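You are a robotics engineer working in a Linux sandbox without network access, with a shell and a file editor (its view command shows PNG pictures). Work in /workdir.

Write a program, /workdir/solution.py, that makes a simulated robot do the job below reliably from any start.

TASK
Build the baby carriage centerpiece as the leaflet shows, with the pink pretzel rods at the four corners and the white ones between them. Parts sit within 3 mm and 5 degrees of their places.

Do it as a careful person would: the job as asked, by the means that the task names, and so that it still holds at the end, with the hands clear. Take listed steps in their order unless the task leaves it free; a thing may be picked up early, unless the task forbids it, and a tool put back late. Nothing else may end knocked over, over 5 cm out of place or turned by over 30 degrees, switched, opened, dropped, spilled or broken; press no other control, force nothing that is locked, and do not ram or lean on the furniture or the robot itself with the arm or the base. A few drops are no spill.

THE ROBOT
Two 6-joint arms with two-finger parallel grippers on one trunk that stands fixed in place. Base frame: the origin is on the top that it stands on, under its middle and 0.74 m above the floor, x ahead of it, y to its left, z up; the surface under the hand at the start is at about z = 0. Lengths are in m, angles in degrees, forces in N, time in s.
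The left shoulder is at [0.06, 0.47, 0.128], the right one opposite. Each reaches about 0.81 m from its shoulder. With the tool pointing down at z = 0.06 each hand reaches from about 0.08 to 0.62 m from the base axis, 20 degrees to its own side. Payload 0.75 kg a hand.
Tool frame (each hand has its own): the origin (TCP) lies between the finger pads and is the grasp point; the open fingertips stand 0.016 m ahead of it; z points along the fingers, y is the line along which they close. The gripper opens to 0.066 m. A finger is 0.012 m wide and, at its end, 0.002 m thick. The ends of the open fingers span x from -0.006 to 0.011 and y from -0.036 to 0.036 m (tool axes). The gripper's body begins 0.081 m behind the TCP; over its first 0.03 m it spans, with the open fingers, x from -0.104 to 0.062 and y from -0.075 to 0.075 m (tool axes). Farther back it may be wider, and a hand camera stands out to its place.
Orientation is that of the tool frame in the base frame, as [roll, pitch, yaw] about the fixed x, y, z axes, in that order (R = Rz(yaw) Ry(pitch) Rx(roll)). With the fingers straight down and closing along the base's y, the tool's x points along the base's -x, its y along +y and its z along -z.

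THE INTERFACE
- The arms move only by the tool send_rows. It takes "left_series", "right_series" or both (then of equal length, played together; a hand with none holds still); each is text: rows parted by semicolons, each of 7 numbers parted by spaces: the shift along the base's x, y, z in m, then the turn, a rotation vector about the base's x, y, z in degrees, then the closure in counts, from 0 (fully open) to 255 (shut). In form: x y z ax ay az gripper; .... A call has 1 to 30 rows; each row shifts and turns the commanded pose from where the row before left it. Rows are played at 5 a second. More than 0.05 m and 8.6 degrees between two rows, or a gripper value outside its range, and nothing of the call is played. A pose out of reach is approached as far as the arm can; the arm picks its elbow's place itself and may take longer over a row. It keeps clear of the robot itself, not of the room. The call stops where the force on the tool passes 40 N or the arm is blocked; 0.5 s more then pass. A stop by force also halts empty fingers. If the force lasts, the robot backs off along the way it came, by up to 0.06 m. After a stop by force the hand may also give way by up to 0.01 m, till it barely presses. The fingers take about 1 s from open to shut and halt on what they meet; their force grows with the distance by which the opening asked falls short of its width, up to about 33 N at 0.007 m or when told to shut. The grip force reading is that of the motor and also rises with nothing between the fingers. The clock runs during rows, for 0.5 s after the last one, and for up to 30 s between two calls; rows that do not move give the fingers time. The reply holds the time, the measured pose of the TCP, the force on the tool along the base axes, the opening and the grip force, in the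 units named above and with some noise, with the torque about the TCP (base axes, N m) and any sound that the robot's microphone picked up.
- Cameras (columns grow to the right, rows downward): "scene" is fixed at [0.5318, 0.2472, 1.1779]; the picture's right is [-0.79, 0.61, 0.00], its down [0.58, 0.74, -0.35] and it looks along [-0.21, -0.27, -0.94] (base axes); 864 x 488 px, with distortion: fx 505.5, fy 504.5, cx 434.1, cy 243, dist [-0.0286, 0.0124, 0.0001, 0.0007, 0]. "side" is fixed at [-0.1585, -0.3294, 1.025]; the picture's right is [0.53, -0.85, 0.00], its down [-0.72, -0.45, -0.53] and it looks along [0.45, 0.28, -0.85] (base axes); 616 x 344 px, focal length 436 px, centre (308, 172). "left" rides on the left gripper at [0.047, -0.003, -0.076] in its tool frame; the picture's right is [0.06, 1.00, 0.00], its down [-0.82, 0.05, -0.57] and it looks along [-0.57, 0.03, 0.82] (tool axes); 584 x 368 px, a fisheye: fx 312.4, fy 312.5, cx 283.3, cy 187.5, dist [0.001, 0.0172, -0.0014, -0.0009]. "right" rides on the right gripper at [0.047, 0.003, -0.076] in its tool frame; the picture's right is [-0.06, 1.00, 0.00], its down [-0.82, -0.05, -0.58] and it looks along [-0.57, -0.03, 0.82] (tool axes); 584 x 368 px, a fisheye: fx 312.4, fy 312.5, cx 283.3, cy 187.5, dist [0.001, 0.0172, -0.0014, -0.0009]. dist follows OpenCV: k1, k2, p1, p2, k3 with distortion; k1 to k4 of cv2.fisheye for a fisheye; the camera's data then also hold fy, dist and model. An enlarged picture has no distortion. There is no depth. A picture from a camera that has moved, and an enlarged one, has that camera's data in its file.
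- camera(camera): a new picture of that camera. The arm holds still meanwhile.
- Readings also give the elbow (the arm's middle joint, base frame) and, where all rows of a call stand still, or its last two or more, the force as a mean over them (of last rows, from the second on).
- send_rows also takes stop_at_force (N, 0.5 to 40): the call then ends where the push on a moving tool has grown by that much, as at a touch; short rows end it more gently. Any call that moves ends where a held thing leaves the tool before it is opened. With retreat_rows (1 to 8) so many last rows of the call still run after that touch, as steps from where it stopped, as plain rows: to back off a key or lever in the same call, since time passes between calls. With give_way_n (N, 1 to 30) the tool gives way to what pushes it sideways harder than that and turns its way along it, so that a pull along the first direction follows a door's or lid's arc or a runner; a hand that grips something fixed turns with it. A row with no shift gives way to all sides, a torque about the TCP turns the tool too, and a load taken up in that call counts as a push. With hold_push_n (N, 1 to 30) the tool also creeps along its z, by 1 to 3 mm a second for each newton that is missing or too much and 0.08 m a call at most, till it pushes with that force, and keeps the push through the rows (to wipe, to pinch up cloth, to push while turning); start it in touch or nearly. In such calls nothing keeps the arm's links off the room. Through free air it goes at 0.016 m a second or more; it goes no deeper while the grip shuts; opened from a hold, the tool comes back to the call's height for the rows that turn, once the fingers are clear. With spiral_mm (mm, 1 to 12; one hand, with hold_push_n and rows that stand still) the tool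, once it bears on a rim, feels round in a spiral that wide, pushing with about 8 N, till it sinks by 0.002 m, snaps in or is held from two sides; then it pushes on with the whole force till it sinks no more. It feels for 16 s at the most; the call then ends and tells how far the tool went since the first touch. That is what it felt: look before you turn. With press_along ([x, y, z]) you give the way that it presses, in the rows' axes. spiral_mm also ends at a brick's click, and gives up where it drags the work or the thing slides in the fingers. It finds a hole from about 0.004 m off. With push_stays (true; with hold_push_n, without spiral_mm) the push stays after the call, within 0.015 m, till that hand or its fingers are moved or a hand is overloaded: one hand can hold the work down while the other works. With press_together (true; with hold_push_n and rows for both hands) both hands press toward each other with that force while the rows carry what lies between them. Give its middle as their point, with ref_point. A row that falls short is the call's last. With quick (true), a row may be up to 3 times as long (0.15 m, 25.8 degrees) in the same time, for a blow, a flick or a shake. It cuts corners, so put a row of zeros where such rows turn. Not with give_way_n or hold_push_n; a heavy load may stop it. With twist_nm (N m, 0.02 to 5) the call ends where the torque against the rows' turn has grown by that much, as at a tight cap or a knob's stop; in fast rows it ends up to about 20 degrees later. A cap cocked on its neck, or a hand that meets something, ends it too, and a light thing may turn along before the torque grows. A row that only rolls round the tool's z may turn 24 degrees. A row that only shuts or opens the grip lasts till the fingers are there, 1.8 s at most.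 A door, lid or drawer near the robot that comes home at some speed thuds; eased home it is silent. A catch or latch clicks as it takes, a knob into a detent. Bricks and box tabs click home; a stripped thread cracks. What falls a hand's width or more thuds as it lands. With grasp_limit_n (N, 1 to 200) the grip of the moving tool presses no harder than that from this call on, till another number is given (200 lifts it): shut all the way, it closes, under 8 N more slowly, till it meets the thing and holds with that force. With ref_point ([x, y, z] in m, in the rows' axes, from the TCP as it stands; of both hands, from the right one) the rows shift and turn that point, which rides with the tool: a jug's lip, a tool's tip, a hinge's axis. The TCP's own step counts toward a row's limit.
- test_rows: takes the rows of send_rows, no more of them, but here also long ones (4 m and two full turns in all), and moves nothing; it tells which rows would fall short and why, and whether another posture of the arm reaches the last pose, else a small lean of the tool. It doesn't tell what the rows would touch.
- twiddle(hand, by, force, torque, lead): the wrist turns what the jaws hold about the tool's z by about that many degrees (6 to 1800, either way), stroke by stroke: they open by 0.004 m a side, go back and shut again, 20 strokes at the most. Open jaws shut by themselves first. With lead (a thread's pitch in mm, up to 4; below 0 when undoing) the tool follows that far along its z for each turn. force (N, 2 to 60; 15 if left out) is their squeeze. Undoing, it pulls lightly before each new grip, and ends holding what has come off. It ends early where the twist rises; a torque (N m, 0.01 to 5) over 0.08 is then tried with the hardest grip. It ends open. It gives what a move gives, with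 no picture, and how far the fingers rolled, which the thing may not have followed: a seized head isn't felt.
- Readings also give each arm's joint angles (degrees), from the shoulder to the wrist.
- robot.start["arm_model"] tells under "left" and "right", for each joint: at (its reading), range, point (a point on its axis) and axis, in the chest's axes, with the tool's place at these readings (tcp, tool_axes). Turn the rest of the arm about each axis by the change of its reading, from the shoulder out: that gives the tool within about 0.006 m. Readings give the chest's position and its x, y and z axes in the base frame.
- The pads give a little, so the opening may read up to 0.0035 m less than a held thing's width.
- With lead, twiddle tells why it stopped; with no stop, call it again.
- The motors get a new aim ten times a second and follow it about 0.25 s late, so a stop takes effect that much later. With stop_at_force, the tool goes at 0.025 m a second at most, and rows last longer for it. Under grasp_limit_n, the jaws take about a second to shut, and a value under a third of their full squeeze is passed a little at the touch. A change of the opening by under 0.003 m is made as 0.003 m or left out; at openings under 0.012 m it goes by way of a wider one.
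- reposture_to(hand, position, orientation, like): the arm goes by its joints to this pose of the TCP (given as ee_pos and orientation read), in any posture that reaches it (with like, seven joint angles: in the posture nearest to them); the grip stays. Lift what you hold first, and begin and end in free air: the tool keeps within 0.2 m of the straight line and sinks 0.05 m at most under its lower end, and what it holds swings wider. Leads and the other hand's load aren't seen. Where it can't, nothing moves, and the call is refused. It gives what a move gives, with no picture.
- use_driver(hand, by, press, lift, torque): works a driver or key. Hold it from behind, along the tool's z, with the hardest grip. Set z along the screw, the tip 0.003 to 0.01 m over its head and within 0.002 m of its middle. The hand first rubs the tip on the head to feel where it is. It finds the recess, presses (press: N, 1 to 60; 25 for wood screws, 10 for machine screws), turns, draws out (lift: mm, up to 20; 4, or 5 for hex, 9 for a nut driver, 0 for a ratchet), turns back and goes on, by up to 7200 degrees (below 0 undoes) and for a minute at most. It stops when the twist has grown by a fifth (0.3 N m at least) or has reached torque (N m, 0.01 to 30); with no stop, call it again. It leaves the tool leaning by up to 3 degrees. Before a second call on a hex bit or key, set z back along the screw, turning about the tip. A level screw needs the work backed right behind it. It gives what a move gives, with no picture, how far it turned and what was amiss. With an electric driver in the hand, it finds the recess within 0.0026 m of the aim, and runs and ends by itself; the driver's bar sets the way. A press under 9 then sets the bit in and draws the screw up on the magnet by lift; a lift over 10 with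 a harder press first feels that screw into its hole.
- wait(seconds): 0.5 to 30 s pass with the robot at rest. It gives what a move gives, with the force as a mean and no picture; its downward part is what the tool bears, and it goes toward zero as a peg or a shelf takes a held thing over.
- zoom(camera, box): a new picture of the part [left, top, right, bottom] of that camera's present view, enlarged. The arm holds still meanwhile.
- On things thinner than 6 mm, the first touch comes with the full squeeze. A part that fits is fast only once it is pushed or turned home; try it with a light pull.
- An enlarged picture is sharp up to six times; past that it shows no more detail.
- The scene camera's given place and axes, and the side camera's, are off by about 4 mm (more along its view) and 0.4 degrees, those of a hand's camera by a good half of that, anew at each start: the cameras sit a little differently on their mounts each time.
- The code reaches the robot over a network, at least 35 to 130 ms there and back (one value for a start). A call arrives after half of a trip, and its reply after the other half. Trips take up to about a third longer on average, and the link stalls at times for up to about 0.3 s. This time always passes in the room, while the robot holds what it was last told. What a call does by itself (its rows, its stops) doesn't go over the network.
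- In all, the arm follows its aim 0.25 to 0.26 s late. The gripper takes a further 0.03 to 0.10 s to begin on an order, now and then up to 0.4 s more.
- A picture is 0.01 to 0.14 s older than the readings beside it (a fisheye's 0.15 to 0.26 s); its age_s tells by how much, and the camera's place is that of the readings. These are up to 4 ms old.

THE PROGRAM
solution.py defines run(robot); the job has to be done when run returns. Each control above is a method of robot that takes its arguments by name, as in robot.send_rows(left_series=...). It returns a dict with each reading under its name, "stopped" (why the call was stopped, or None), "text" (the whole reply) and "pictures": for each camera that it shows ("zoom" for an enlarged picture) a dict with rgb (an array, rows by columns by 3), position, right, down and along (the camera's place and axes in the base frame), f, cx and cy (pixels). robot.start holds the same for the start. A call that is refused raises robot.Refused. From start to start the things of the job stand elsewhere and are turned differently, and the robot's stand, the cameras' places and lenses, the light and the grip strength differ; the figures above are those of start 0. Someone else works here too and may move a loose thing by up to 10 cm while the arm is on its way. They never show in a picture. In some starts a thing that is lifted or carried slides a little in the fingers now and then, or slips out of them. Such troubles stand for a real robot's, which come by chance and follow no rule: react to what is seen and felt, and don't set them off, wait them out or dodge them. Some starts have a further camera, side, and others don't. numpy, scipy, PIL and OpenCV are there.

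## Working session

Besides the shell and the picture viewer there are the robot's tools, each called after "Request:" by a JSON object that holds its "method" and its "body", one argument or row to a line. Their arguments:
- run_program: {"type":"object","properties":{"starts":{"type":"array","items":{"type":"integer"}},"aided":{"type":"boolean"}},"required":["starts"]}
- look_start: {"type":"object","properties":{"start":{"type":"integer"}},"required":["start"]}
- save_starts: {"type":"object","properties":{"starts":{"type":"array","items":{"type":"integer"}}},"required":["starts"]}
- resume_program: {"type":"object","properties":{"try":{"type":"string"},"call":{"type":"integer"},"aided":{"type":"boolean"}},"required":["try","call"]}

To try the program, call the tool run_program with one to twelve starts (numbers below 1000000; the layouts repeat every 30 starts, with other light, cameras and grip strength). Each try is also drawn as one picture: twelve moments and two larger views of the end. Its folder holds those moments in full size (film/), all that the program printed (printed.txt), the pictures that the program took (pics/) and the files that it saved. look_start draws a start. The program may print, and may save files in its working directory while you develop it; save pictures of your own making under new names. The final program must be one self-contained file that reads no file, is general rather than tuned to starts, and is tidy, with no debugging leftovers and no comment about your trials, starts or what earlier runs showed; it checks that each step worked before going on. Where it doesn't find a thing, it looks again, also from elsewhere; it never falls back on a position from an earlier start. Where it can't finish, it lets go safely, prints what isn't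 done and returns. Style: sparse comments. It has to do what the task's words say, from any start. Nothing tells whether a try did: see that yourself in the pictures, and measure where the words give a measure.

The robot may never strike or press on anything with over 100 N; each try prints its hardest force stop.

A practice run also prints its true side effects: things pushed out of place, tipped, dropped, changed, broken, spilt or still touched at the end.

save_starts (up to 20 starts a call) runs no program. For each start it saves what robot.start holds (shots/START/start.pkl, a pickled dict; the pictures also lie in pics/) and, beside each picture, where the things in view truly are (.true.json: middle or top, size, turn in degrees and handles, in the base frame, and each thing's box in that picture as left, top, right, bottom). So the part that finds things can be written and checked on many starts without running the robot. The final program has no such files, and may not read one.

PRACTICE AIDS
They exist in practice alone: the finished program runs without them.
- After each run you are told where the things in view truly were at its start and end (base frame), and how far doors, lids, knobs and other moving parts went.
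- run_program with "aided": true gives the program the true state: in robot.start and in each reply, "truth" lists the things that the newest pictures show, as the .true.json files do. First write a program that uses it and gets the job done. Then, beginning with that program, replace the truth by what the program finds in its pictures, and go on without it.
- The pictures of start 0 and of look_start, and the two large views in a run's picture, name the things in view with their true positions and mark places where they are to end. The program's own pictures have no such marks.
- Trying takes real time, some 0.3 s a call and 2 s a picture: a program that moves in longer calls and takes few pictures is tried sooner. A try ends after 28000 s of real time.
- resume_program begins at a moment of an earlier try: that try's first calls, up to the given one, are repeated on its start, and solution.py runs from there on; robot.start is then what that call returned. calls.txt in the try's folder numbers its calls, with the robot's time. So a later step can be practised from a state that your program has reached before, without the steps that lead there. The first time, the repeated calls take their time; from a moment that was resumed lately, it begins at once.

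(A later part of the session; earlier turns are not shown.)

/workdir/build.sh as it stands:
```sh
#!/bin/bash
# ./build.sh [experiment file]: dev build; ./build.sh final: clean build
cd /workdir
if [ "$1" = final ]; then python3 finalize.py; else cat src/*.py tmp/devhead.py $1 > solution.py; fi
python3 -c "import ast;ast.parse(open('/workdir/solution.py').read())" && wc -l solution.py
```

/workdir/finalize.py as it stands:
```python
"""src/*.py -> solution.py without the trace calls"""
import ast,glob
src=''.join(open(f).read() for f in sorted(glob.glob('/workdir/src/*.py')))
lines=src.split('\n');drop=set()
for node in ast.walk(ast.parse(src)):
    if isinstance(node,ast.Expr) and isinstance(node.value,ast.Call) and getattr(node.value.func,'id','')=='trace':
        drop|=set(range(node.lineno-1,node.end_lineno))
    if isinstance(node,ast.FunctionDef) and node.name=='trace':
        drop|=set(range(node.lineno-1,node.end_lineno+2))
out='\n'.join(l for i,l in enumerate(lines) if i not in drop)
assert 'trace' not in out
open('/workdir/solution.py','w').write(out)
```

```bash
cd /workdir && (./py tmp/fake.py 13 6 > tmp/o1.txt 2>&1 & ./py tmp/fake.py 14 1 > tmp/o2.txt 2>&1; wait); cat tmp/o1.txt tmp/o2.txt; cat tmp/x_job.py; ./build.sh tmp/x_job.py
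```

```text
13 94s ll0.0 ll0.7 el0.0 el0.1 dr0.0 <l deck 0.31,0.03,-117> wl0.6 wl0.9 <l deck 0.28,0.01,63> wl0.6 wl1.2 <l deck 0.18,-0.03,45> hr0.1 [detour hand inf 3.0] hr1.2 wr0.1 wr0.1 wr0.1 wr0.1 pr0.1 pr0.2 pr0.4 pr1.3 sr0.2 parked
6 73s <l chas 0.24,-0.00,-135> ll0.0 ll0.3 el0.0 el0.1 dr0.1 <l deck 0.28,-0.00,-117> wl0.6 wl0.9 <r deck 0.22,-0.03,27> wl2.1 wl4.0 hr0.1 hr3.5 wr0.1 wr0.1 wr0.1 wr0.2 pr0.1 pr0.2 pr0.2 pr0.8 sr0.3 parked
14 111s <l chas 0.24,-0.00,45> ll0.0 ll0.3 el0.0 el0.1 dr0.1 <l deck 0.28,-0.00,63> wl0.6 wl0.9 <r deck 0.26,-0.03,-135> wl1.0 wl1.4 hr0.2 <r deck 0.24,-0.00,-171> hr3.8 wr0.1 wr0.1 wr0.7 wr0.7 pr0.3 pr0.7 pr0.8 pr1.1 sr1.1 parked
1 117s <l chas 0.24,-0.00,-135> ll0.0 ll0.3 el0.0 el0.1 dr0.1 <l deck 0.32,-0.00,-117> wl0.6 wl1.3 <r deck 0.26,-0.03,45> wl1.4 wl1.4 <r deck 0.22,-0.03,-153> hr0.0 hr1.4 wr0.1 wr0.1 wr0.7 wr0.7 pr0.1 pr0.3 pr0.6 pr2.5 sr0.3 parked
2616 solution.py
```

Request:
{"method": "run_program", "body": {
  "starts": [20,21,22,23,24,25,26,27,28,29,193,194]
}}

```text
start 20: the program ran to its end; ended at 1872 s after 1103 calls; force stops 0; side effects: none; picture: runs/029_start20/film.png
truly, at the start (base frame, m): carriage chassis middle [0.208, -0.018, 0.056], turned 161.0 degrees; long side panel middle [0.393, 0.257, 0.035], turned -75.0 degrees; short end panel middle [0.33, 0.292, 0.035], turned -75.0 degrees; long side panel middle [0.444, 0.27, 0.035], turned -75.0 degrees; short end panel middle [0.356, 0.195, 0.035], turned -75.0 degrees; carriage wheel middle [0.24, 0.262, 0.035], turned -75.0 degrees; carriage wheel middle [0.263, 0.175, 0.035], turned -75.0 degrees; carriage wheel middle [0.283, 0.274, 0.035], turned -75.0 degrees; carriage wheel middle [0.307, 0.187, 0.035],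 turned -75.0 degrees; carriage deck middle [0.505, -0.374, 0.026], turned 77.0 degrees; carriage hood middle [0.315, -0.185, 0.03], turned -111.0 degrees; carriage handle middle [0.418, -0.095, 0.005], turned -55.0 degrees; heart sign middle [0.304, -0.354, 0.113], turned -91.0 degrees; pink pretzel rod middle [0.206, -0.322, 0.073], turned -91.0 degrees; white pretzel rod middle [0.25, -0.323, 0.073], turned -91.0 degrees; pink pretzel rod middle [0.249, -0.363, 0.073], turned -91.0 degrees
truly, at the end (base frame, m): carriage chassis middle [0.262, -0.034, 0.056], turned 7.0 degrees; long side panel middle [0.267, -0.073, 0.072], turned -173.0 degrees; short end panel middle [0.348, -0.024, 0.072], turned 97.0 degrees; long side panel middle [0.258, 0.005, 0.072], turned -173.0 degrees; short end panel middle [0.177, -0.044, 0.072], turned 97.0 degrees; carriage wheel middle [0.213, -0.096, 0.029], turned 7.0 degrees; carriage wheel middle [0.324, -0.084, 0.029], turned 7.0 degrees; carriage wheel middle [0.311, 0.028, 0.029], turned 7.0 degrees; carriage wheel middle [0.2, 0.015, 0.029], turned 7.0 degrees; carriage deck middle [0.263, -0.034, 0.126], turned -173.0 degrees; carriage hood middle [0.331, -0.025, 0.156], turned -173.0 degrees; carriage handle middle [0.16, -0.046, 0.144], turned -173.0 degrees; heart sign middle [0.242, -0.036, 0.211], turned -173.0 degrees; pink pretzel rod middle [0.202, -0.007, 0.171], turned 154.0 degrees; white pretzel rod middle [0.247, -0.069, 0.171], turned -23.0 degrees; pink pretzel rod middle [0.21, -0.074, 0.171], turned -38.0 degrees
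The carriage is built.
real 2996s cpu 258s calls 1103

start 21: the program ran to its end; ended at 1984 s after 1178 calls; force stops 0; side effects: none; picture: runs/029_start21/film.png
truly, at the start (base frame, m): carriage chassis middle [0.3, 0.008, 0.056], turned -83.0 degrees; long side panel middle [0.363, 0.326, 0.035], turned -83.0 degrees; short end panel middle [0.306, 0.37, 0.035], turned -83.0 degrees; long side panel middle [0.415, 0.332, 0.035], turned -83.0 degrees; short end panel middle [0.318, 0.27, 0.035], turned -83.0 degrees; carriage wheel middle [0.212, 0.353, 0.035], turned -83.0 degrees; carriage wheel middle [0.223, 0.264, 0.035], turned -83.0 degrees; carriage wheel middle [0.257, 0.359, 0.035], turned -83.0 degrees; carriage wheel middle [0.268, 0.269, 0.035], turned -83.0 degrees; carriage deck middle [0.453, -0.234, 0.026], turned -107.0 degrees; carriage hood middle [0.278, -0.168, 0.03], turned -71.0 degrees; carriage handle middle [0.172, -0.055, 0.005], turned 96.0 degrees; heart sign middle [0.27, -0.287, 0.113], turned -68.0 degrees; pink pretzel rod middle [0.167, -0.295, 0.073], turned -68.0 degrees; white pretzel rod middle [0.208, -0.279, 0.073], turned -68.0 degrees; pink pretzel rod middle [0.223, -0.316, 0.073], turned -68.0 degrees
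truly, at the end (base frame, m): carriage chassis middle [0.223, -0.028, 0.056], turned 26.0 degrees; long side panel middle [0.239, -0.064, 0.072], turned 25.0 degrees; short end panel middle [0.145, -0.065, 0.072], turned 115.0 degrees; long side panel middle [0.207, 0.007, 0.072], turned 25.0 degrees; short end panel middle [0.301, 0.008, 0.072], turned 115.0 degrees; carriage wheel middle [0.249, 0.046, 0.029], turned 26.0 degrees; carriage wheel middle [0.197, -0.103, 0.029], turned 26.0 degrees; carriage wheel middle [0.148, -0.001, 0.029], turned 25.0 degrees; carriage wheel middle [0.298, -0.055, 0.029], turned -155.0 degrees; carriage deck middle [0.223, -0.029, 0.126], turned -154.0 degrees; carriage hood middle [0.284, 0.001, 0.156], turned -156.0 degrees; carriage handle middle [0.129, -0.074, 0.144], turned -154.0 degrees; heart sign middle [0.204, -0.037, 0.211], turned 26.0 degrees; pink pretzel rod middle [0.253, -0.052, 0.171], turned -20.0 degrees; white pretzel rod middle [0.22, -0.068, 0.171], turned -34.0 degrees; pink pretzel rod middle [0.186, -0.085, 0.171], turned -4.0 degrees
The carriage is built.
real 3152s cpu 303s calls 1178

start 22: the program ran to its end; ended at 1894 s after 1170 calls; force stops 0; side effects: none; picture: runs/029_start22/film.png
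truly, at the start (base frame, m): carriage chassis middle [0.309, 0.033, 0.056], turned -5.0 degrees; long side panel middle [0.418, 0.287, 0.035], turned -82.0 degrees; short end panel middle [0.36, 0.33, 0.035], turned -82.0 degrees; long side panel middle [0.469, 0.294, 0.035], turned -82.0 degrees; short end panel middle [0.373, 0.231, 0.035], turned -82.0 degrees; carriage wheel middle [0.266, 0.312, 0.035], turned -82.0 degrees; carriage wheel middle [0.278, 0.223, 0.035], turned -82.0 degrees; carriage wheel middle [0.311, 0.318, 0.035], turned -82.0 degrees; carriage wheel middle [0.322, 0.229, 0.035], turned -82.0 degrees; carriage deck middle [0.537, -0.232, 0.026], turned -97.0 degrees; carriage hood middle [0.231, -0.104, 0.03], turned -94.0 degrees; carriage handle middle [0.064, -0.26, 0.005], turned 33.0 degrees; heart sign middle [0.351, -0.285, 0.113], turned -90.0 degrees; pink pretzel rod middle [0.253, -0.255, 0.073], turned -90.0 degrees; white pretzel rod middle [0.297, -0.255, 0.073], turned -90.0 degrees; pink pretzel rod middle [0.297, -0.295, 0.073], turned -90.0 degrees
truly, at the end (base frame, m): carriage chassis middle [0.214, -0.023, 0.056], turned -151.0 degrees; long side panel middle [0.233, -0.056, 0.072], turned 29.0 degrees; short end panel middle [0.289, 0.019, 0.072], turned 119.0 degrees; long side panel middle [0.195, 0.012, 0.072], turned -151.0 degrees; short end panel middle [0.139, -0.064, 0.072], turned 118.0 degrees; carriage wheel middle [0.236, 0.054, 0.029], turned 29.0 degrees; carriage wheel middle [0.192, -0.099, 0.029], turned 29.0 degrees; carriage wheel middle [0.138, 0.0, 0.029], turned -151.0 degrees; carriage wheel middle [0.29, -0.045, 0.029], turned -151.0 degrees; carriage deck middle [0.214, -0.024,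 0.126], turned -151.0 degrees; carriage hood middle [0.273, 0.009, 0.156], turned -151.0 degrees; carriage handle middle [0.123, -0.073, 0.144], turned -151.0 degrees; heart sign middle [0.197, -0.034, 0.211], turned -151.0 degrees; pink pretzel rod middle [0.246, -0.046, 0.171], turned 164.0 degrees; white pretzel rod middle [0.212, -0.064, 0.171], turned -31.0 degrees; pink pretzel rod middle [0.179, -0.082, 0.171], turned -17.0 degrees
The carriage is built.
real 3019s cpu 302s calls 1170

start 23: the program ran to its end; ended at 1641 s after 970 calls; force stops 0; side effects: none; picture: runs/029_start23/film.png
truly, at the start (base frame, m): carriage chassis middle [0.238, 0.012, 0.056], turned -66.0 degrees; long side panel middle [0.316, 0.323, 0.035], turned -80.0 degrees; short end panel middle [0.256, 0.363, 0.035], turned -80.0 degrees; long side panel middle [0.367, 0.332, 0.035], turned -80.0 degrees; short end panel middle [0.274, 0.264, 0.035], turned -80.0 degrees; carriage wheel middle [0.163, 0.341, 0.035], turned -80.0 degrees; carriage wheel middle [0.18, 0.252, 0.035], turned -80.0 degrees; carriage wheel middle [0.207, 0.349, 0.035], turned -80.0 degrees; carriage wheel middle [0.224, 0.26, 0.035], turned -80.0 degrees; carriage deck middle [0.506, -0.231, 0.026], turned -119.0 degrees; carriage hood middle [0.357, -0.173, 0.03], turned -109.0 degrees; carriage handle middle [0.269, -0.179, 0.005], turned 177.0 degrees; heart sign middle [0.29, -0.314, 0.113], turned -81.0 degrees; pink pretzel rod middle [0.188, -0.301, 0.073], turned -81.0 degrees; white pretzel rod middle [0.231, -0.294, 0.073], turned -81.0 degrees; pink pretzel rod middle [0.238, -0.333, 0.073], turned -81.0 degrees
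truly, at the end (base frame, m): carriage chassis middle [0.241, 0.0, 0.056], turned 7.0 degrees; long side panel middle [0.245, -0.039, 0.072], turned 7.0 degrees; short end panel middle [0.156, -0.01, 0.072], turned 97.0 degrees; long side panel middle [0.237, 0.038, 0.072], turned 7.0 degrees; short end panel middle [0.326, 0.01, 0.072], turned 97.0 degrees; carriage wheel middle [0.178, 0.049, 0.029], turned 6.0 degrees; carriage wheel middle [0.192, -0.063, 0.029], turned 7.0 degrees; carriage wheel middle [0.289, 0.062, 0.029], turned 6.0 degrees; carriage wheel middle [0.303, -0.051, 0.029], turned -173.0 degrees; carriage deck middle [0.24, 0.0, 0.126], turned -173.0 degrees; carriage hood middle [0.307, 0.008, 0.156], turned -173.0 degrees; carriage handle middle [0.137, -0.012, 0.144], turned -173.0 degrees; heart sign middle [0.219, -0.003, 0.211], turned -173.0 degrees; pink pretzel rod middle [0.263, -0.031, 0.171], turned -174.0 degrees; white pretzel rod middle [0.225, -0.036, 0.171], turned 7.0 degrees; pink pretzel rod middle [0.187, -0.04, 0.171], turned -38.0 degrees
The carriage is built.
real 2656s cpu 212s calls 970

start 24: the program ran to its end; ended at 2144 s after 1188 calls; force stops 0; side effects: none; picture: runs/029_start24/film.png
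truly, at the start (base frame, m): carriage chassis middle [0.327, -0.009, 0.056], turned 18.0 degrees; long side panel middle [0.442, 0.308, 0.035], turned -89.0 degrees; short end panel middle [0.389, 0.356, 0.035], turned -89.0 degrees; long side panel middle [0.494, 0.309, 0.035], turned -89.0 degrees; short end panel middle [0.392, 0.257, 0.035], turned -89.0 degrees; carriage wheel middle [0.294, 0.349, 0.035], turned -89.0 degrees; carriage wheel middle [0.296, 0.259, 0.035], turned -89.0 degrees; carriage wheel middle [0.339, 0.35, 0.035], turned -89.0 degrees; carriage wheel middle [0.341, 0.26, 0.035], turned -89.0 degrees; carriage deck middle [0.634, -0.329, 0.026], turned 129.0 degrees; carriage hood middle [0.416, -0.255, 0.03], turned -106.0 degrees; carriage handle middle [0.127, -0.228, 0.005], turned 49.0 degrees; heart sign middle [0.331, -0.395, 0.113], turned -106.0 degrees; pink pretzel rod middle [0.245, -0.338, 0.073], turned -106.0 degrees; white pretzel rod middle [0.288, -0.351, 0.073], turned -106.0 degrees; pink pretzel rod middle [0.276, -0.389, 0.073], turned -106.0 degrees
truly, at the end (base frame, m): carriage chassis middle [0.225, -0.032, 0.056], turned 10.0 degrees; long side panel middle [0.219, 0.007, 0.072], turned -170.0 degrees; short end panel middle [0.31, -0.016, 0.072], turned -80.0 degrees; long side panel middle [0.232, -0.07, 0.072], turned -170.0 degrees; short end panel middle [0.14, -0.046, 0.072], turned -80.0 degrees; carriage wheel middle [0.161, 0.014, 0.029], turned 10.0 degrees; carriage wheel middle [0.18, -0.097, 0.029], turned 10.0 degrees; carriage wheel middle [0.271, 0.033, 0.029], turned 9.0 degrees; carriage wheel middle [0.29, -0.078, 0.029], turned 10.0 degrees; carriage deck middle [0.225, -0.032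, 0.126], turned -171.0 degrees; carriage hood middle [0.3, -0.019, 0.163], turned -177.0 degrees; carriage handle middle [0.123, -0.048, 0.144], turned -171.0 degrees; heart sign middle [0.205, -0.035, 0.211], turned -171.0 degrees; pink pretzel rod middle [0.163, -0.007, 0.171], turned 159.0 degrees; white pretzel rod middle [0.21, -0.069, 0.171], turned -36.0 degrees; pink pretzel rod middle [0.173, -0.074, 0.171], turned -126.0 degrees
Stopped: there is no way to fit the hood.
Not in place: hood (1).
real 3896s cpu 879s calls 1188

start 25: the program ran to its end; ended at 1553 s after 908 calls; force stops 0; side effects: none; picture: runs/029_start25/film.png
truly, at the start (base frame, m): carriage chassis middle [0.242, -0.022, 0.056], turned 82.0 degrees; long side panel middle [0.393, 0.31, 0.035], turned -74.0 degrees; short end panel middle [0.33, 0.345, 0.035], turned -74.0 degrees; long side panel middle [0.443, 0.324, 0.035], turned -74.0 degrees; short end panel middle [0.356, 0.248, 0.035], turned -74.0 degrees; carriage wheel middle [0.239, 0.314, 0.035], turned -74.0 degrees; carriage wheel middle [0.264, 0.228, 0.035], turned -74.0 degrees; carriage wheel middle [0.283, 0.326, 0.035], turned -74.0 degrees; carriage wheel middle [0.307, 0.24, 0.035], turned -74.0 degrees; carriage deck middle [0.569, -0.368, 0.026], turned -9.0 degrees; carriage hood middle [0.3, -0.189, 0.03], turned -72.0 degrees; carriage handle middle [0.08, -0.273, 0.005], turned -1.0 degrees; heart sign middle [0.369, -0.321, 0.113], turned -87.0 degrees; pink pretzel rod middle [0.269, -0.297, 0.073], turned -87.0 degrees; white pretzel rod middle [0.313, -0.294, 0.073], turned -87.0 degrees; pink pretzel rod middle [0.315, -0.334, 0.073], turned -87.0 degrees
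truly, at the end (base frame, m): carriage chassis middle [0.258, -0.032, 0.056], turned -138.0 degrees; long side panel middle [0.284, -0.061, 0.072], turned -138.0 degrees; short end panel middle [0.194, -0.089, 0.072], turned 132.0 degrees; long side panel middle [0.232, -0.003, 0.072], turned 42.0 degrees; short end panel middle [0.322, 0.026, 0.072], turned 132.0 degrees; carriage wheel middle [0.179, -0.028, 0.029], turned 42.0 degrees; carriage wheel middle [0.255, -0.112, 0.029], turned 42.0 degrees; carriage wheel middle [0.262, 0.047, 0.029], turned -138.0 degrees; carriage wheel middle [0.338, -0.036, 0.029], turned -138.0 degrees; carriage deck middle [0.258, -0.033, 0.126], turned -137.0 degrees; carriage hood middle [0.308, 0.014, 0.156], turned -137.0 degrees; carriage handle middle [0.182, -0.103, 0.144], turned -137.0 degrees; heart sign middle [0.242, -0.045, 0.211], turned -137.0 degrees; pink pretzel rod middle [0.192, -0.046, 0.171], turned -92.0 degrees; white pretzel rod middle [0.267, -0.071, 0.171], turned -17.0 degrees; pink pretzel rod middle [0.239, -0.097, 0.171], turned 13.0 degrees
The carriage is built.
real 2482s cpu 201s calls 908

start 26: the program ran to its end; ended at 1613 s after 966 calls; force stops 0; side effects: none; picture: runs/029_start26/film.png
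truly, at the start (base frame, m): carriage chassis middle [0.161, -0.064, 0.056], turned -85.0 degrees; long side panel middle [0.31, 0.185, 0.035], turned -97.0 degrees; short end panel middle [0.265, 0.241, 0.035], turned -97.0 degrees; long side panel middle [0.362, 0.178, 0.035], turned -97.0 degrees; short end panel middle [0.252, 0.142, 0.035], turned -97.0 degrees; carriage wheel middle [0.17, 0.248, 0.035], turned -97.0 degrees; carriage wheel middle [0.158, 0.159, 0.035], turned -97.0 degrees; carriage wheel middle [0.214, 0.242, 0.035], turned -97.0 degrees; carriage wheel middle [0.203, 0.153, 0.035], turned -97.0 degrees; carriage deck middle [0.493, -0.384, 0.026], turned 144.0 degrees; carriage hood middle [0.326, -0.152, 0.03], turned -102.0 degrees; carriage handle middle [0.427, -0.175, 0.005], turned 106.0 degrees; heart sign middle [0.332, -0.316, 0.113], turned -94.0 degrees; pink pretzel rod middle [0.235, -0.279, 0.073], turned -94.0 degrees; white pretzel rod middle [0.279, -0.282, 0.073], turned -94.0 degrees; pink pretzel rod middle [0.277, -0.322, 0.073], turned -94.0 degrees
truly, at the end (base frame, m): carriage chassis middle [0.206, -0.056, 0.056], turned 9.0 degrees; long side panel middle [0.212, -0.094, 0.072], turned 9.0 degrees; short end panel middle [0.121, -0.069, 0.072], turned 99.0 degrees; long side panel middle [0.2, -0.017, 0.072], turned 9.0 degrees; short end panel middle [0.291, -0.042, 0.072], turned 99.0 degrees; carriage wheel middle [0.252, 0.009, 0.029], turned 9.0 degrees; carriage wheel middle [0.27, -0.102, 0.029], turned -171.0 degrees; carriage wheel middle [0.142, -0.009, 0.029], turned -172.0 degrees; carriage wheel middle [0.16, -0.12, 0.029], turned 9.0 degrees; carriage deck middle [0.206, -0.055, 0.126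], turned -171.0 degrees; carriage hood middle [0.274, -0.044, 0.156], turned -171.0 degrees; carriage handle middle [0.104, -0.072, 0.144], turned -171.0 degrees; heart sign middle [0.187, -0.058, 0.211], turned -171.0 degrees; pink pretzel rod middle [0.154, -0.098, 0.171], turned -140.0 degrees; white pretzel rod middle [0.224, -0.052, 0.171], turned -6.0 degrees; pink pretzel rod middle [0.229, -0.085, 0.171], turned 39.0 degrees
The carriage is built.
real 2592s cpu 203s calls 966

start 27: the program ran to its end; ended at 1745 s after 1008 calls; force stops 0; side effects: none; picture: runs/029_start27/film.png
truly, at the start (base frame, m): carriage chassis middle [0.316, -0.032, 0.056], turned -175.0 degrees; long side panel middle [0.428, 0.207, 0.035], turned -101.0 degrees; short end panel middle [0.387, 0.266, 0.035], turned -101.0 degrees; long side panel middle [0.479, 0.197, 0.035], turned -101.0 degrees; short end panel middle [0.368, 0.167, 0.035], turned -101.0 degrees; carriage wheel middle [0.292, 0.279, 0.035], turned -101.0 degrees; carriage wheel middle [0.275, 0.19, 0.035], turned -101.0 degrees; carriage wheel middle [0.337, 0.27, 0.035], turned -101.0 degrees; carriage wheel middle [0.319, 0.182, 0.035], turned -101.0 degrees; carriage deck middle [0.498, -0.353, 0.026], turned -33.0 degrees; carriage hood middle [0.352, -0.184, 0.03], turned -80.0 degrees; carriage handle middle [0.318, -0.497, 0.005], turned -10.0 degrees; heart sign middle [0.311, -0.33, 0.113], turned -94.0 degrees; pink pretzel rod middle [0.215, -0.293, 0.073], turned -94.0 degrees; white pretzel rod middle [0.259, -0.296, 0.073], turned -94.0 degrees; pink pretzel rod middle [0.256, -0.336, 0.073], turned -94.0 degrees
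truly, at the end (base frame, m): carriage chassis middle [0.259, -0.031, 0.056], turned 43.0 degrees; long side panel middle [0.285, -0.06, 0.072], turned -137.0 degrees; short end panel middle [0.196, -0.09, 0.072], turned 133.0 degrees; long side panel middle [0.232, -0.002, 0.072], turned 43.0 degrees; short end panel middle [0.322, 0.028, 0.072], turned 133.0 degrees; carriage wheel middle [0.261, 0.048, 0.029], turned 43.0 degrees; carriage wheel middle [0.257, -0.111, 0.029], turned 43.0 degrees; carriage wheel middle [0.179, -0.029, 0.029], turned -137.0 degrees; carriage wheel middle [0.339, -0.034, 0.029], turned -137.0 degrees; carriage deck middle [0.259, -0.031, 0.126], turned -137.0 degrees; carriage hood middle [0.307, 0.016, 0.156], turned -136.0 degrees; carriage handle middle [0.183, -0.102, 0.144], turned -137.0 degrees; heart sign middle [0.246, -0.046, 0.211], turned -137.0 degrees; pink pretzel rod middle [0.241, -0.095, 0.171], turned -167.0 degrees; white pretzel rod middle [0.268, -0.069, 0.171], turned -17.0 degrees; pink pretzel rod middle [0.193, -0.047, 0.171], turned 29.0 degrees
The carriage is built.
real 2797s cpu 204s calls 1008

start 28: the program ran to its end; ended at 1802 s after 1009 calls; force stops 0; side effects: none; picture: runs/029_start28/film.png
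truly, at the start (base frame, m): carriage chassis middle [0.176, 0.053, 0.056], turned -96.0 degrees; long side panel middle [0.35, 0.314, 0.035], turned -76.0 degrees; short end panel middle [0.287, 0.35, 0.035], turned -76.0 degrees; long side panel middle [0.4, 0.327, 0.035], turned -76.0 degrees; short end panel middle [0.312, 0.253, 0.035], turned -76.0 degrees; carriage wheel middle [0.196, 0.321, 0.035], turned -76.0 degrees; carriage wheel middle [0.218, 0.234, 0.035], turned -76.0 degrees; carriage wheel middle [0.24, 0.332, 0.035], turned -76.0 degrees; carriage wheel middle [0.262, 0.245, 0.035], turned -76.0 degrees; carriage deck middle [0.574, -0.29, 0.026], turned -159.0 degrees; carriage hood middle [0.323, -0.135, 0.03], turned -98.0 degrees; carriage handle middle [0.369, -0.027, 0.005], turned 95.0 degrees; heart sign middle [0.175, -0.163, 0.113], turned -85.0 degrees; pink pretzel rod middle [0.074, -0.142, 0.073], turned -85.0 degrees; white pretzel rod middle [0.118, -0.138, 0.073], turned -85.0 degrees; pink pretzel rod middle [0.122, -0.178, 0.073], turned -85.0 degrees
truly, at the end (base frame, m): carriage chassis middle [0.188, 0.017, 0.056], turned 85.0 degrees; long side panel middle [0.149, 0.021, 0.072], turned 85.0 degrees; short end panel middle [0.18, -0.068, 0.072], turned 175.0 degrees; long side panel middle [0.226, 0.014, 0.072], turned 85.0 degrees; short end panel middle [0.195, 0.103, 0.072], turned 175.0 degrees; carriage wheel middle [0.238, -0.044, 0.029], turned 85.0 degrees; carriage wheel middle [0.137, 0.078, 0.029], turned 84.0 degrees; carriage wheel middle [0.126, -0.034, 0.029], turned 85.0 degrees; carriage wheel middle [0.249, 0.068, 0.029], turned -95.0 degrees; carriage deck middle [0.188, 0.016, 0.126], turned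 85.0 degrees; carriage hood middle [0.182, -0.052, 0.156], turned 83.0 degrees; carriage handle middle [0.197, 0.119, 0.144], turned 85.0 degrees; heart sign middle [0.19, 0.034, 0.211], turned -95.0 degrees; pink pretzel rod middle [0.228, 0.071, 0.171], turned -136.0 degrees; white pretzel rod middle [0.187, -0.001, 0.171], turned -151.0 degrees; pink pretzel rod middle [0.153, 0.001, 0.171], turned -35.0 degrees
The carriage is built.
real 2844s cpu 251s calls 1009

start 29: the program ran to its end; ended at 1812 s after 1104 calls; force stops 0; side effects: none; picture: runs/029_start29/film.png
truly, at the start (base frame, m): carriage chassis middle [0.333, -0.027, 0.056], turned 129.0 degrees; long side panel middle [0.283, 0.25, 0.035], turned -101.0 degrees; short end panel middle [0.242, 0.309, 0.035], turned -101.0 degrees; long side panel middle [0.335, 0.24, 0.035], turned -101.0 degrees; short end panel middle [0.223, 0.211, 0.035], turned -101.0 degrees; carriage wheel middle [0.148, 0.322, 0.035], turned -101.0 degrees; carriage wheel middle [0.131, 0.234, 0.035], turned -101.0 degrees; carriage wheel middle [0.192, 0.313, 0.035], turned -101.0 degrees; carriage wheel middle [0.175, 0.225, 0.035], turned -101.0 degrees; carriage deck middle [0.558, -0.359, 0.026], turned 1.0 degrees; carriage hood middle [0.345, -0.215, 0.03], turned -58.0 degrees; carriage handle middle [0.558, -0.244, 0.005], turned 67.0 degrees; heart sign middle [0.355, -0.377, 0.113], turned -83.0 degrees; pink pretzel rod middle [0.254, -0.36, 0.073], turned -83.0 degrees; white pretzel rod middle [0.298, -0.354, 0.073], turned -83.0 degrees; pink pretzel rod middle [0.303, -0.394, 0.073], turned -83.0 degrees
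truly, at the end (base frame, m): carriage chassis middle [0.264, -0.036, 0.056], turned -137.0 degrees; long side panel middle [0.29, -0.065, 0.072], turned -137.0 degrees; short end panel middle [0.2, -0.095, 0.072], turned 133.0 degrees; long side panel middle [0.237, -0.008, 0.072], turned 43.0 degrees; short end panel middle [0.327, 0.022, 0.072], turned 133.0 degrees; carriage wheel middle [0.266, 0.043, 0.029], turned 43.0 degrees; carriage wheel middle [0.261, -0.116, 0.029], turned 43.0 degrees; carriage wheel middle [0.184, -0.033, 0.029], turned 42.0 degrees; carriage wheel middle [0.343, -0.04, 0.029], turned 42.0 degrees; carriage deck middle [0.264, -0.036, 0.126], turned -137.0 degrees; carriage hood middle [0.312, 0.011, 0.156], turned -137.0 degrees; carriage handle middle [0.188, -0.107, 0.144], turned -137.0 degrees; heart sign middle [0.247, -0.047, 0.211], turned 43.0 degrees; pink pretzel rod middle [0.198, -0.05, 0.171], turned -91.0 degrees; white pretzel rod middle [0.272, -0.074, 0.171], turned -16.0 degrees; pink pretzel rod middle [0.245, -0.1, 0.171], turned 13.0 degrees
The carriage is built.
real 2882s cpu 253s calls 1104

start 193: the program ran to its end; ended at 1715 s after 1023 calls; force stops 0; side effects: none; picture: runs/029_start193/film.png
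truly, at the start (base frame, m): carriage chassis middle [0.215, -0.028, 0.056], turned 175.0 degrees; long side panel middle [0.381, 0.24, 0.035], turned -112.0 degrees; short end panel middle [0.351, 0.306, 0.035], turned -112.0 degrees; long side panel middle [0.43, 0.221, 0.035], turned -112.0 degrees; short end panel middle [0.314, 0.213, 0.035], turned -112.0 degrees; carriage wheel middle [0.261, 0.336, 0.035], turned -112.0 degrees; carriage wheel middle [0.228, 0.253, 0.035], turned -112.0 degrees; carriage wheel middle [0.303, 0.32, 0.035], turned -112.0 degrees; carriage wheel middle [0.27, 0.236, 0.035], turned -112.0 degrees; carriage deck middle [0.507, -0.33, 0.026], turned 14.0 degrees; carriage hood middle [0.384, -0.115, 0.03], turned -85.0 degrees; carriage handle middle [0.211, -0.434, 0.019], turned 97.0 degrees; heart sign middle [0.344, -0.326, 0.113], turned -96.0 degrees; pink pretzel rod middle [0.249, -0.286, 0.073], turned -96.0 degrees; white pretzel rod middle [0.293, -0.29, 0.073], turned -96.0 degrees; pink pretzel rod middle [0.289, -0.33, 0.073], turned -96.0 degrees
truly, at the end (base frame, m): carriage chassis middle [0.231, -0.038, 0.056], turned 8.0 degrees; long side panel middle [0.236, -0.076, 0.072], turned 8.0 degrees; long side panel middle [0.226, 0.001, 0.072], turned -172.0 degrees; short end panel middle [0.146, -0.049, 0.072], turned 98.0 degrees; carriage wheel middle [0.183, -0.101, 0.029], turned -172.0 degrees; carriage wheel middle [0.278, 0.026, 0.029], turned 9.0 degrees; carriage wheel middle [0.294, -0.085, 0.029], turned -172.0 degrees; carriage wheel middle [0.167, 0.01, 0.029], turned 7.0 degrees; carriage deck middle [0.231, -0.037, 0.126], turned -172.0 degrees; carriage hood middle [0.299, -0.028,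 0.156], turned -172.0 degrees; carriage handle middle [0.128, -0.052, 0.144], turned -172.0 degrees; heart sign middle [0.211, -0.039, 0.211], turned -172.0 degrees; pink pretzel rod middle [0.253, -0.068, 0.171], turned -142.0 degrees; white pretzel rod middle [0.216, -0.073, 0.171], turned -36.0 degrees; pink pretzel rod middle [0.179, -0.079, 0.171], turned -21.0 degrees; white pretzel rod middle [0.206, -0.006, 0.171], turned -82.0 degrees
The carriage is built.
real 2711s cpu 225s calls 1023

start 194: the program ran to its end; ended at 1956 s after 1181 calls; force stops 0; side effects: none; picture: runs/029_start194/film.png
truly, at the start (base frame, m): carriage chassis middle [0.376, -0.006, 0.056], turned 78.0 degrees; long side panel middle [0.376, 0.28, 0.035], turned -86.0 degrees; short end panel middle [0.321, 0.327, 0.035], turned -86.0 degrees; long side panel middle [0.428, 0.284, 0.035], turned -86.0 degrees; short end panel middle [0.327, 0.227, 0.035], turned -86.0 degrees; carriage wheel middle [0.227, 0.316, 0.035], turned -86.0 degrees; carriage wheel middle [0.232, 0.226, 0.035], turned -86.0 degrees; carriage wheel middle [0.272, 0.319, 0.035], turned -86.0 degrees; carriage wheel middle [0.277, 0.229, 0.035], turned -86.0 degrees; carriage deck middle [0.535, -0.364, 0.026], turned -48.0 degrees; carriage hood middle [0.301, -0.206, 0.03], turned -51.0 degrees; carriage handle middle [0.171, -0.164, 0.005], turned 77.0 degrees; heart sign middle [0.345, -0.385, 0.113], turned -97.0 degrees; pink pretzel rod middle [0.251, -0.343, 0.073], turned -97.0 degrees; white pretzel rod middle [0.295, -0.349, 0.073], turned -97.0 degrees; pink pretzel rod middle [0.29, -0.388, 0.073], turned -97.0 degrees
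truly, at the end (base frame, m): carriage chassis middle [0.234, -0.029, 0.056], turned -152.0 degrees; long side panel middle [0.253, -0.063, 0.072], turned 28.0 degrees; short end panel middle [0.158, -0.07, 0.072], turned 118.0 degrees; long side panel middle [0.216, 0.005, 0.072], turned 28.0 degrees; short end panel middle [0.311, 0.011, 0.072], turned 118.0 degrees; carriage wheel middle [0.158, -0.006, 0.029], turned 28.0 degrees; carriage wheel middle [0.211, -0.105, 0.029], turned 28.0 degrees; carriage wheel middle [0.257, 0.047, 0.029], turned 28.0 degrees; carriage wheel middle [0.31, -0.053, 0.029], turned -152.0 degrees; carriage deck middle [0.233, -0.029, 0.126], turned -152.0 degrees; carriage hood middle [0.293, 0.003, 0.156], turned -152.0 degrees; carriage handle middle [0.142, -0.077, 0.144], turned -152.0 degrees; heart sign middle [0.216, -0.039, 0.211], turned -152.0 degrees; pink pretzel rod middle [0.265, -0.051, 0.171], turned 163.0 degrees; white pretzel rod middle [0.232, -0.068, 0.171], turned -32.0 degrees; pink pretzel rod middle [0.198, -0.085, 0.171], turned -3.0 degrees
The carriage is built.
real 3023s cpu 268s calls 1181
```

```bash
cd /workdir; grep -n -E "sign|nudge" runs/029_start29/trace.txt | grep -v -E "close in|rethink" | cut -c1-170 | tail -12; echo; grep -n -i -E "hood|TROUBLE|shove|detour" runs/029_start24/trace.txt | cut -c1-230 | head -70
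```

```text
376:979 1658s nudge 1 [-0.07 -5.66 -0.99] right 15.0
377:986 1668s inspect sign True [ 0.12 -0.08 -0.84  1.94  0.13 -0.43] 2.97 1.99 doubt 0.4
380:989 1674s inspect sign True [ 0.69  0.19 -0.84  2.03 -0.07 -0.38] 2.88 2.07 doubt 0.18
383:1000 1691s nudge 1 [ 0.5  -5.33 -0.93] right 15.0
384:1007 1702s inspect sign True [ 0.6  -0.68 -0.86 -2.22  0.01 -0.05] 2.68 2.22 doubt 0.21
392:1021 1718s inspect sign True [ 0.64 -0.81 -0.98 -2.42  0.15  0.37] 2.91 2.46 doubt 0.2
395:1025 1726s inspect sign True [ 0.33 -0.81 -0.55 -2.46  0.06 -0.14] 2.87 2.47 doubt 0.21
416:1056 1754s nudge 1 [ 0.52  5.74 -0.65] right 30.0
417:1064 1764s inspect sign True [ 0.22 -0.71 -0.27 -2.35  0.25 -0.13] 2.84 2.37 doubt 0.36
420:1067 1769s inspect sign True [ 0.61 -0.72 -0.99 -2.28 -0.13 -0.18] 2.69 2.29 doubt 0.26
427:1079 1784s inspect sign True [ 0.7  -0.75 -0.74 -2.33 -0.1  -0.17] 2.76 2.34 doubt 0.26
430:1082 1788s inspect sign True [ 0.01 -0.57 -1.22 -2.19  0.05 -0.12] 2.68 2.19 doubt 0.23

6:11 14s survey scene hood 0.91
13:20 14s shove [ 0.24 -0.  ] -135.0 left chassis [ 0.01 12.    0.11  0.43] [0.   0.3  0.   0.11]
17:37 70s shoved [-1.23 -1.1   0.   -0.01 -0.01  0.13]
145:323 463s shove [ 0.28 -0.  ] 63.0 left deck [12 12 12 12] [0.56 0.89 0.56 0.89]
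149:341 515s shoved [ 2.53  1.25 -0.   -0.    0.01  1.57]
179:426 640s shove [ 0.26 -0.03] -135.0 right deck [12.   12.   12.   12.    0.    1.66  0.64  0.67  0.68  1.97  0.68  0.71  3.09  3.09  0.51] [1.21 1.42 1.21 1.42 0.17 4.05 0.   0.   0.08 0.64 0.   0.05 1.02 1.51 0.3 ]
183:447 716s shoved [ 2.16  1.66 -0.    0.    0.01 -0.84]
214:525 861s plan hood right 0.18 [-68.   0.  26.] tilt 15.0
215:530 901s close in hood 0.91 [  0.02  -1.24 -45.48   0.13   0.05  -0.  ]
216:532 903s close in hood 0.88 [  0.26  -0.53 -22.82   0.37   0.21   0.12]
217:537 911s gripped hood 56.7 [-0.29  0.02  0.41  0.12  0.11  0.01]
223:552 936s rethink hood 2 0.85 0.41 [ 1.01 -0.68  1.84 -1.11 -1.98  0.6 ]
226:555 939s rethink hood 2 0.86 0.38 [ 0.42  0.22  2.51  0.45 -0.88 -0.15]
228:558 945s inspect hood True [-0.   -0.28 -0.34 -0.16 -0.04 -0.38] 0.2 0.41 doubt 0.24
229:562 945s shove [ 0.22 -0.03] -171.0 right deck [3.8  0.   0.   0.07 0.62 0.   0.05 0.98 1.5  0.3 ] [1.75 0.   0.   0.08 0.32 0.   0.05 0.1  0.81 0.78]
233:578 1000s shoved [-2.5   0.59  0.01  0.01  0.    0.9 ]
519:1167 1978s inspect hood True [ -0.11  -1.35   7.59  -0.95 -14.13  -6.2 ] 9.98 15.46 doubt 0.37
522:1170 1992s inspect hood True [ -0.01  -1.28   7.46  -0.98 -14.21  -6.21] 9.83 15.54 doubt 0.11
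524:1172 1992s TROUBLE there is no way to fit the hood
527:1179 2039s TROUBLE there is no way to fit the hood
530:1182 2039s TROUBLE there is no way to fit the hood
533:1185 2039s TROUBLE there is no way to fit the hood
536:1188 2039s TROUBLE there is no way to fit the hood
```

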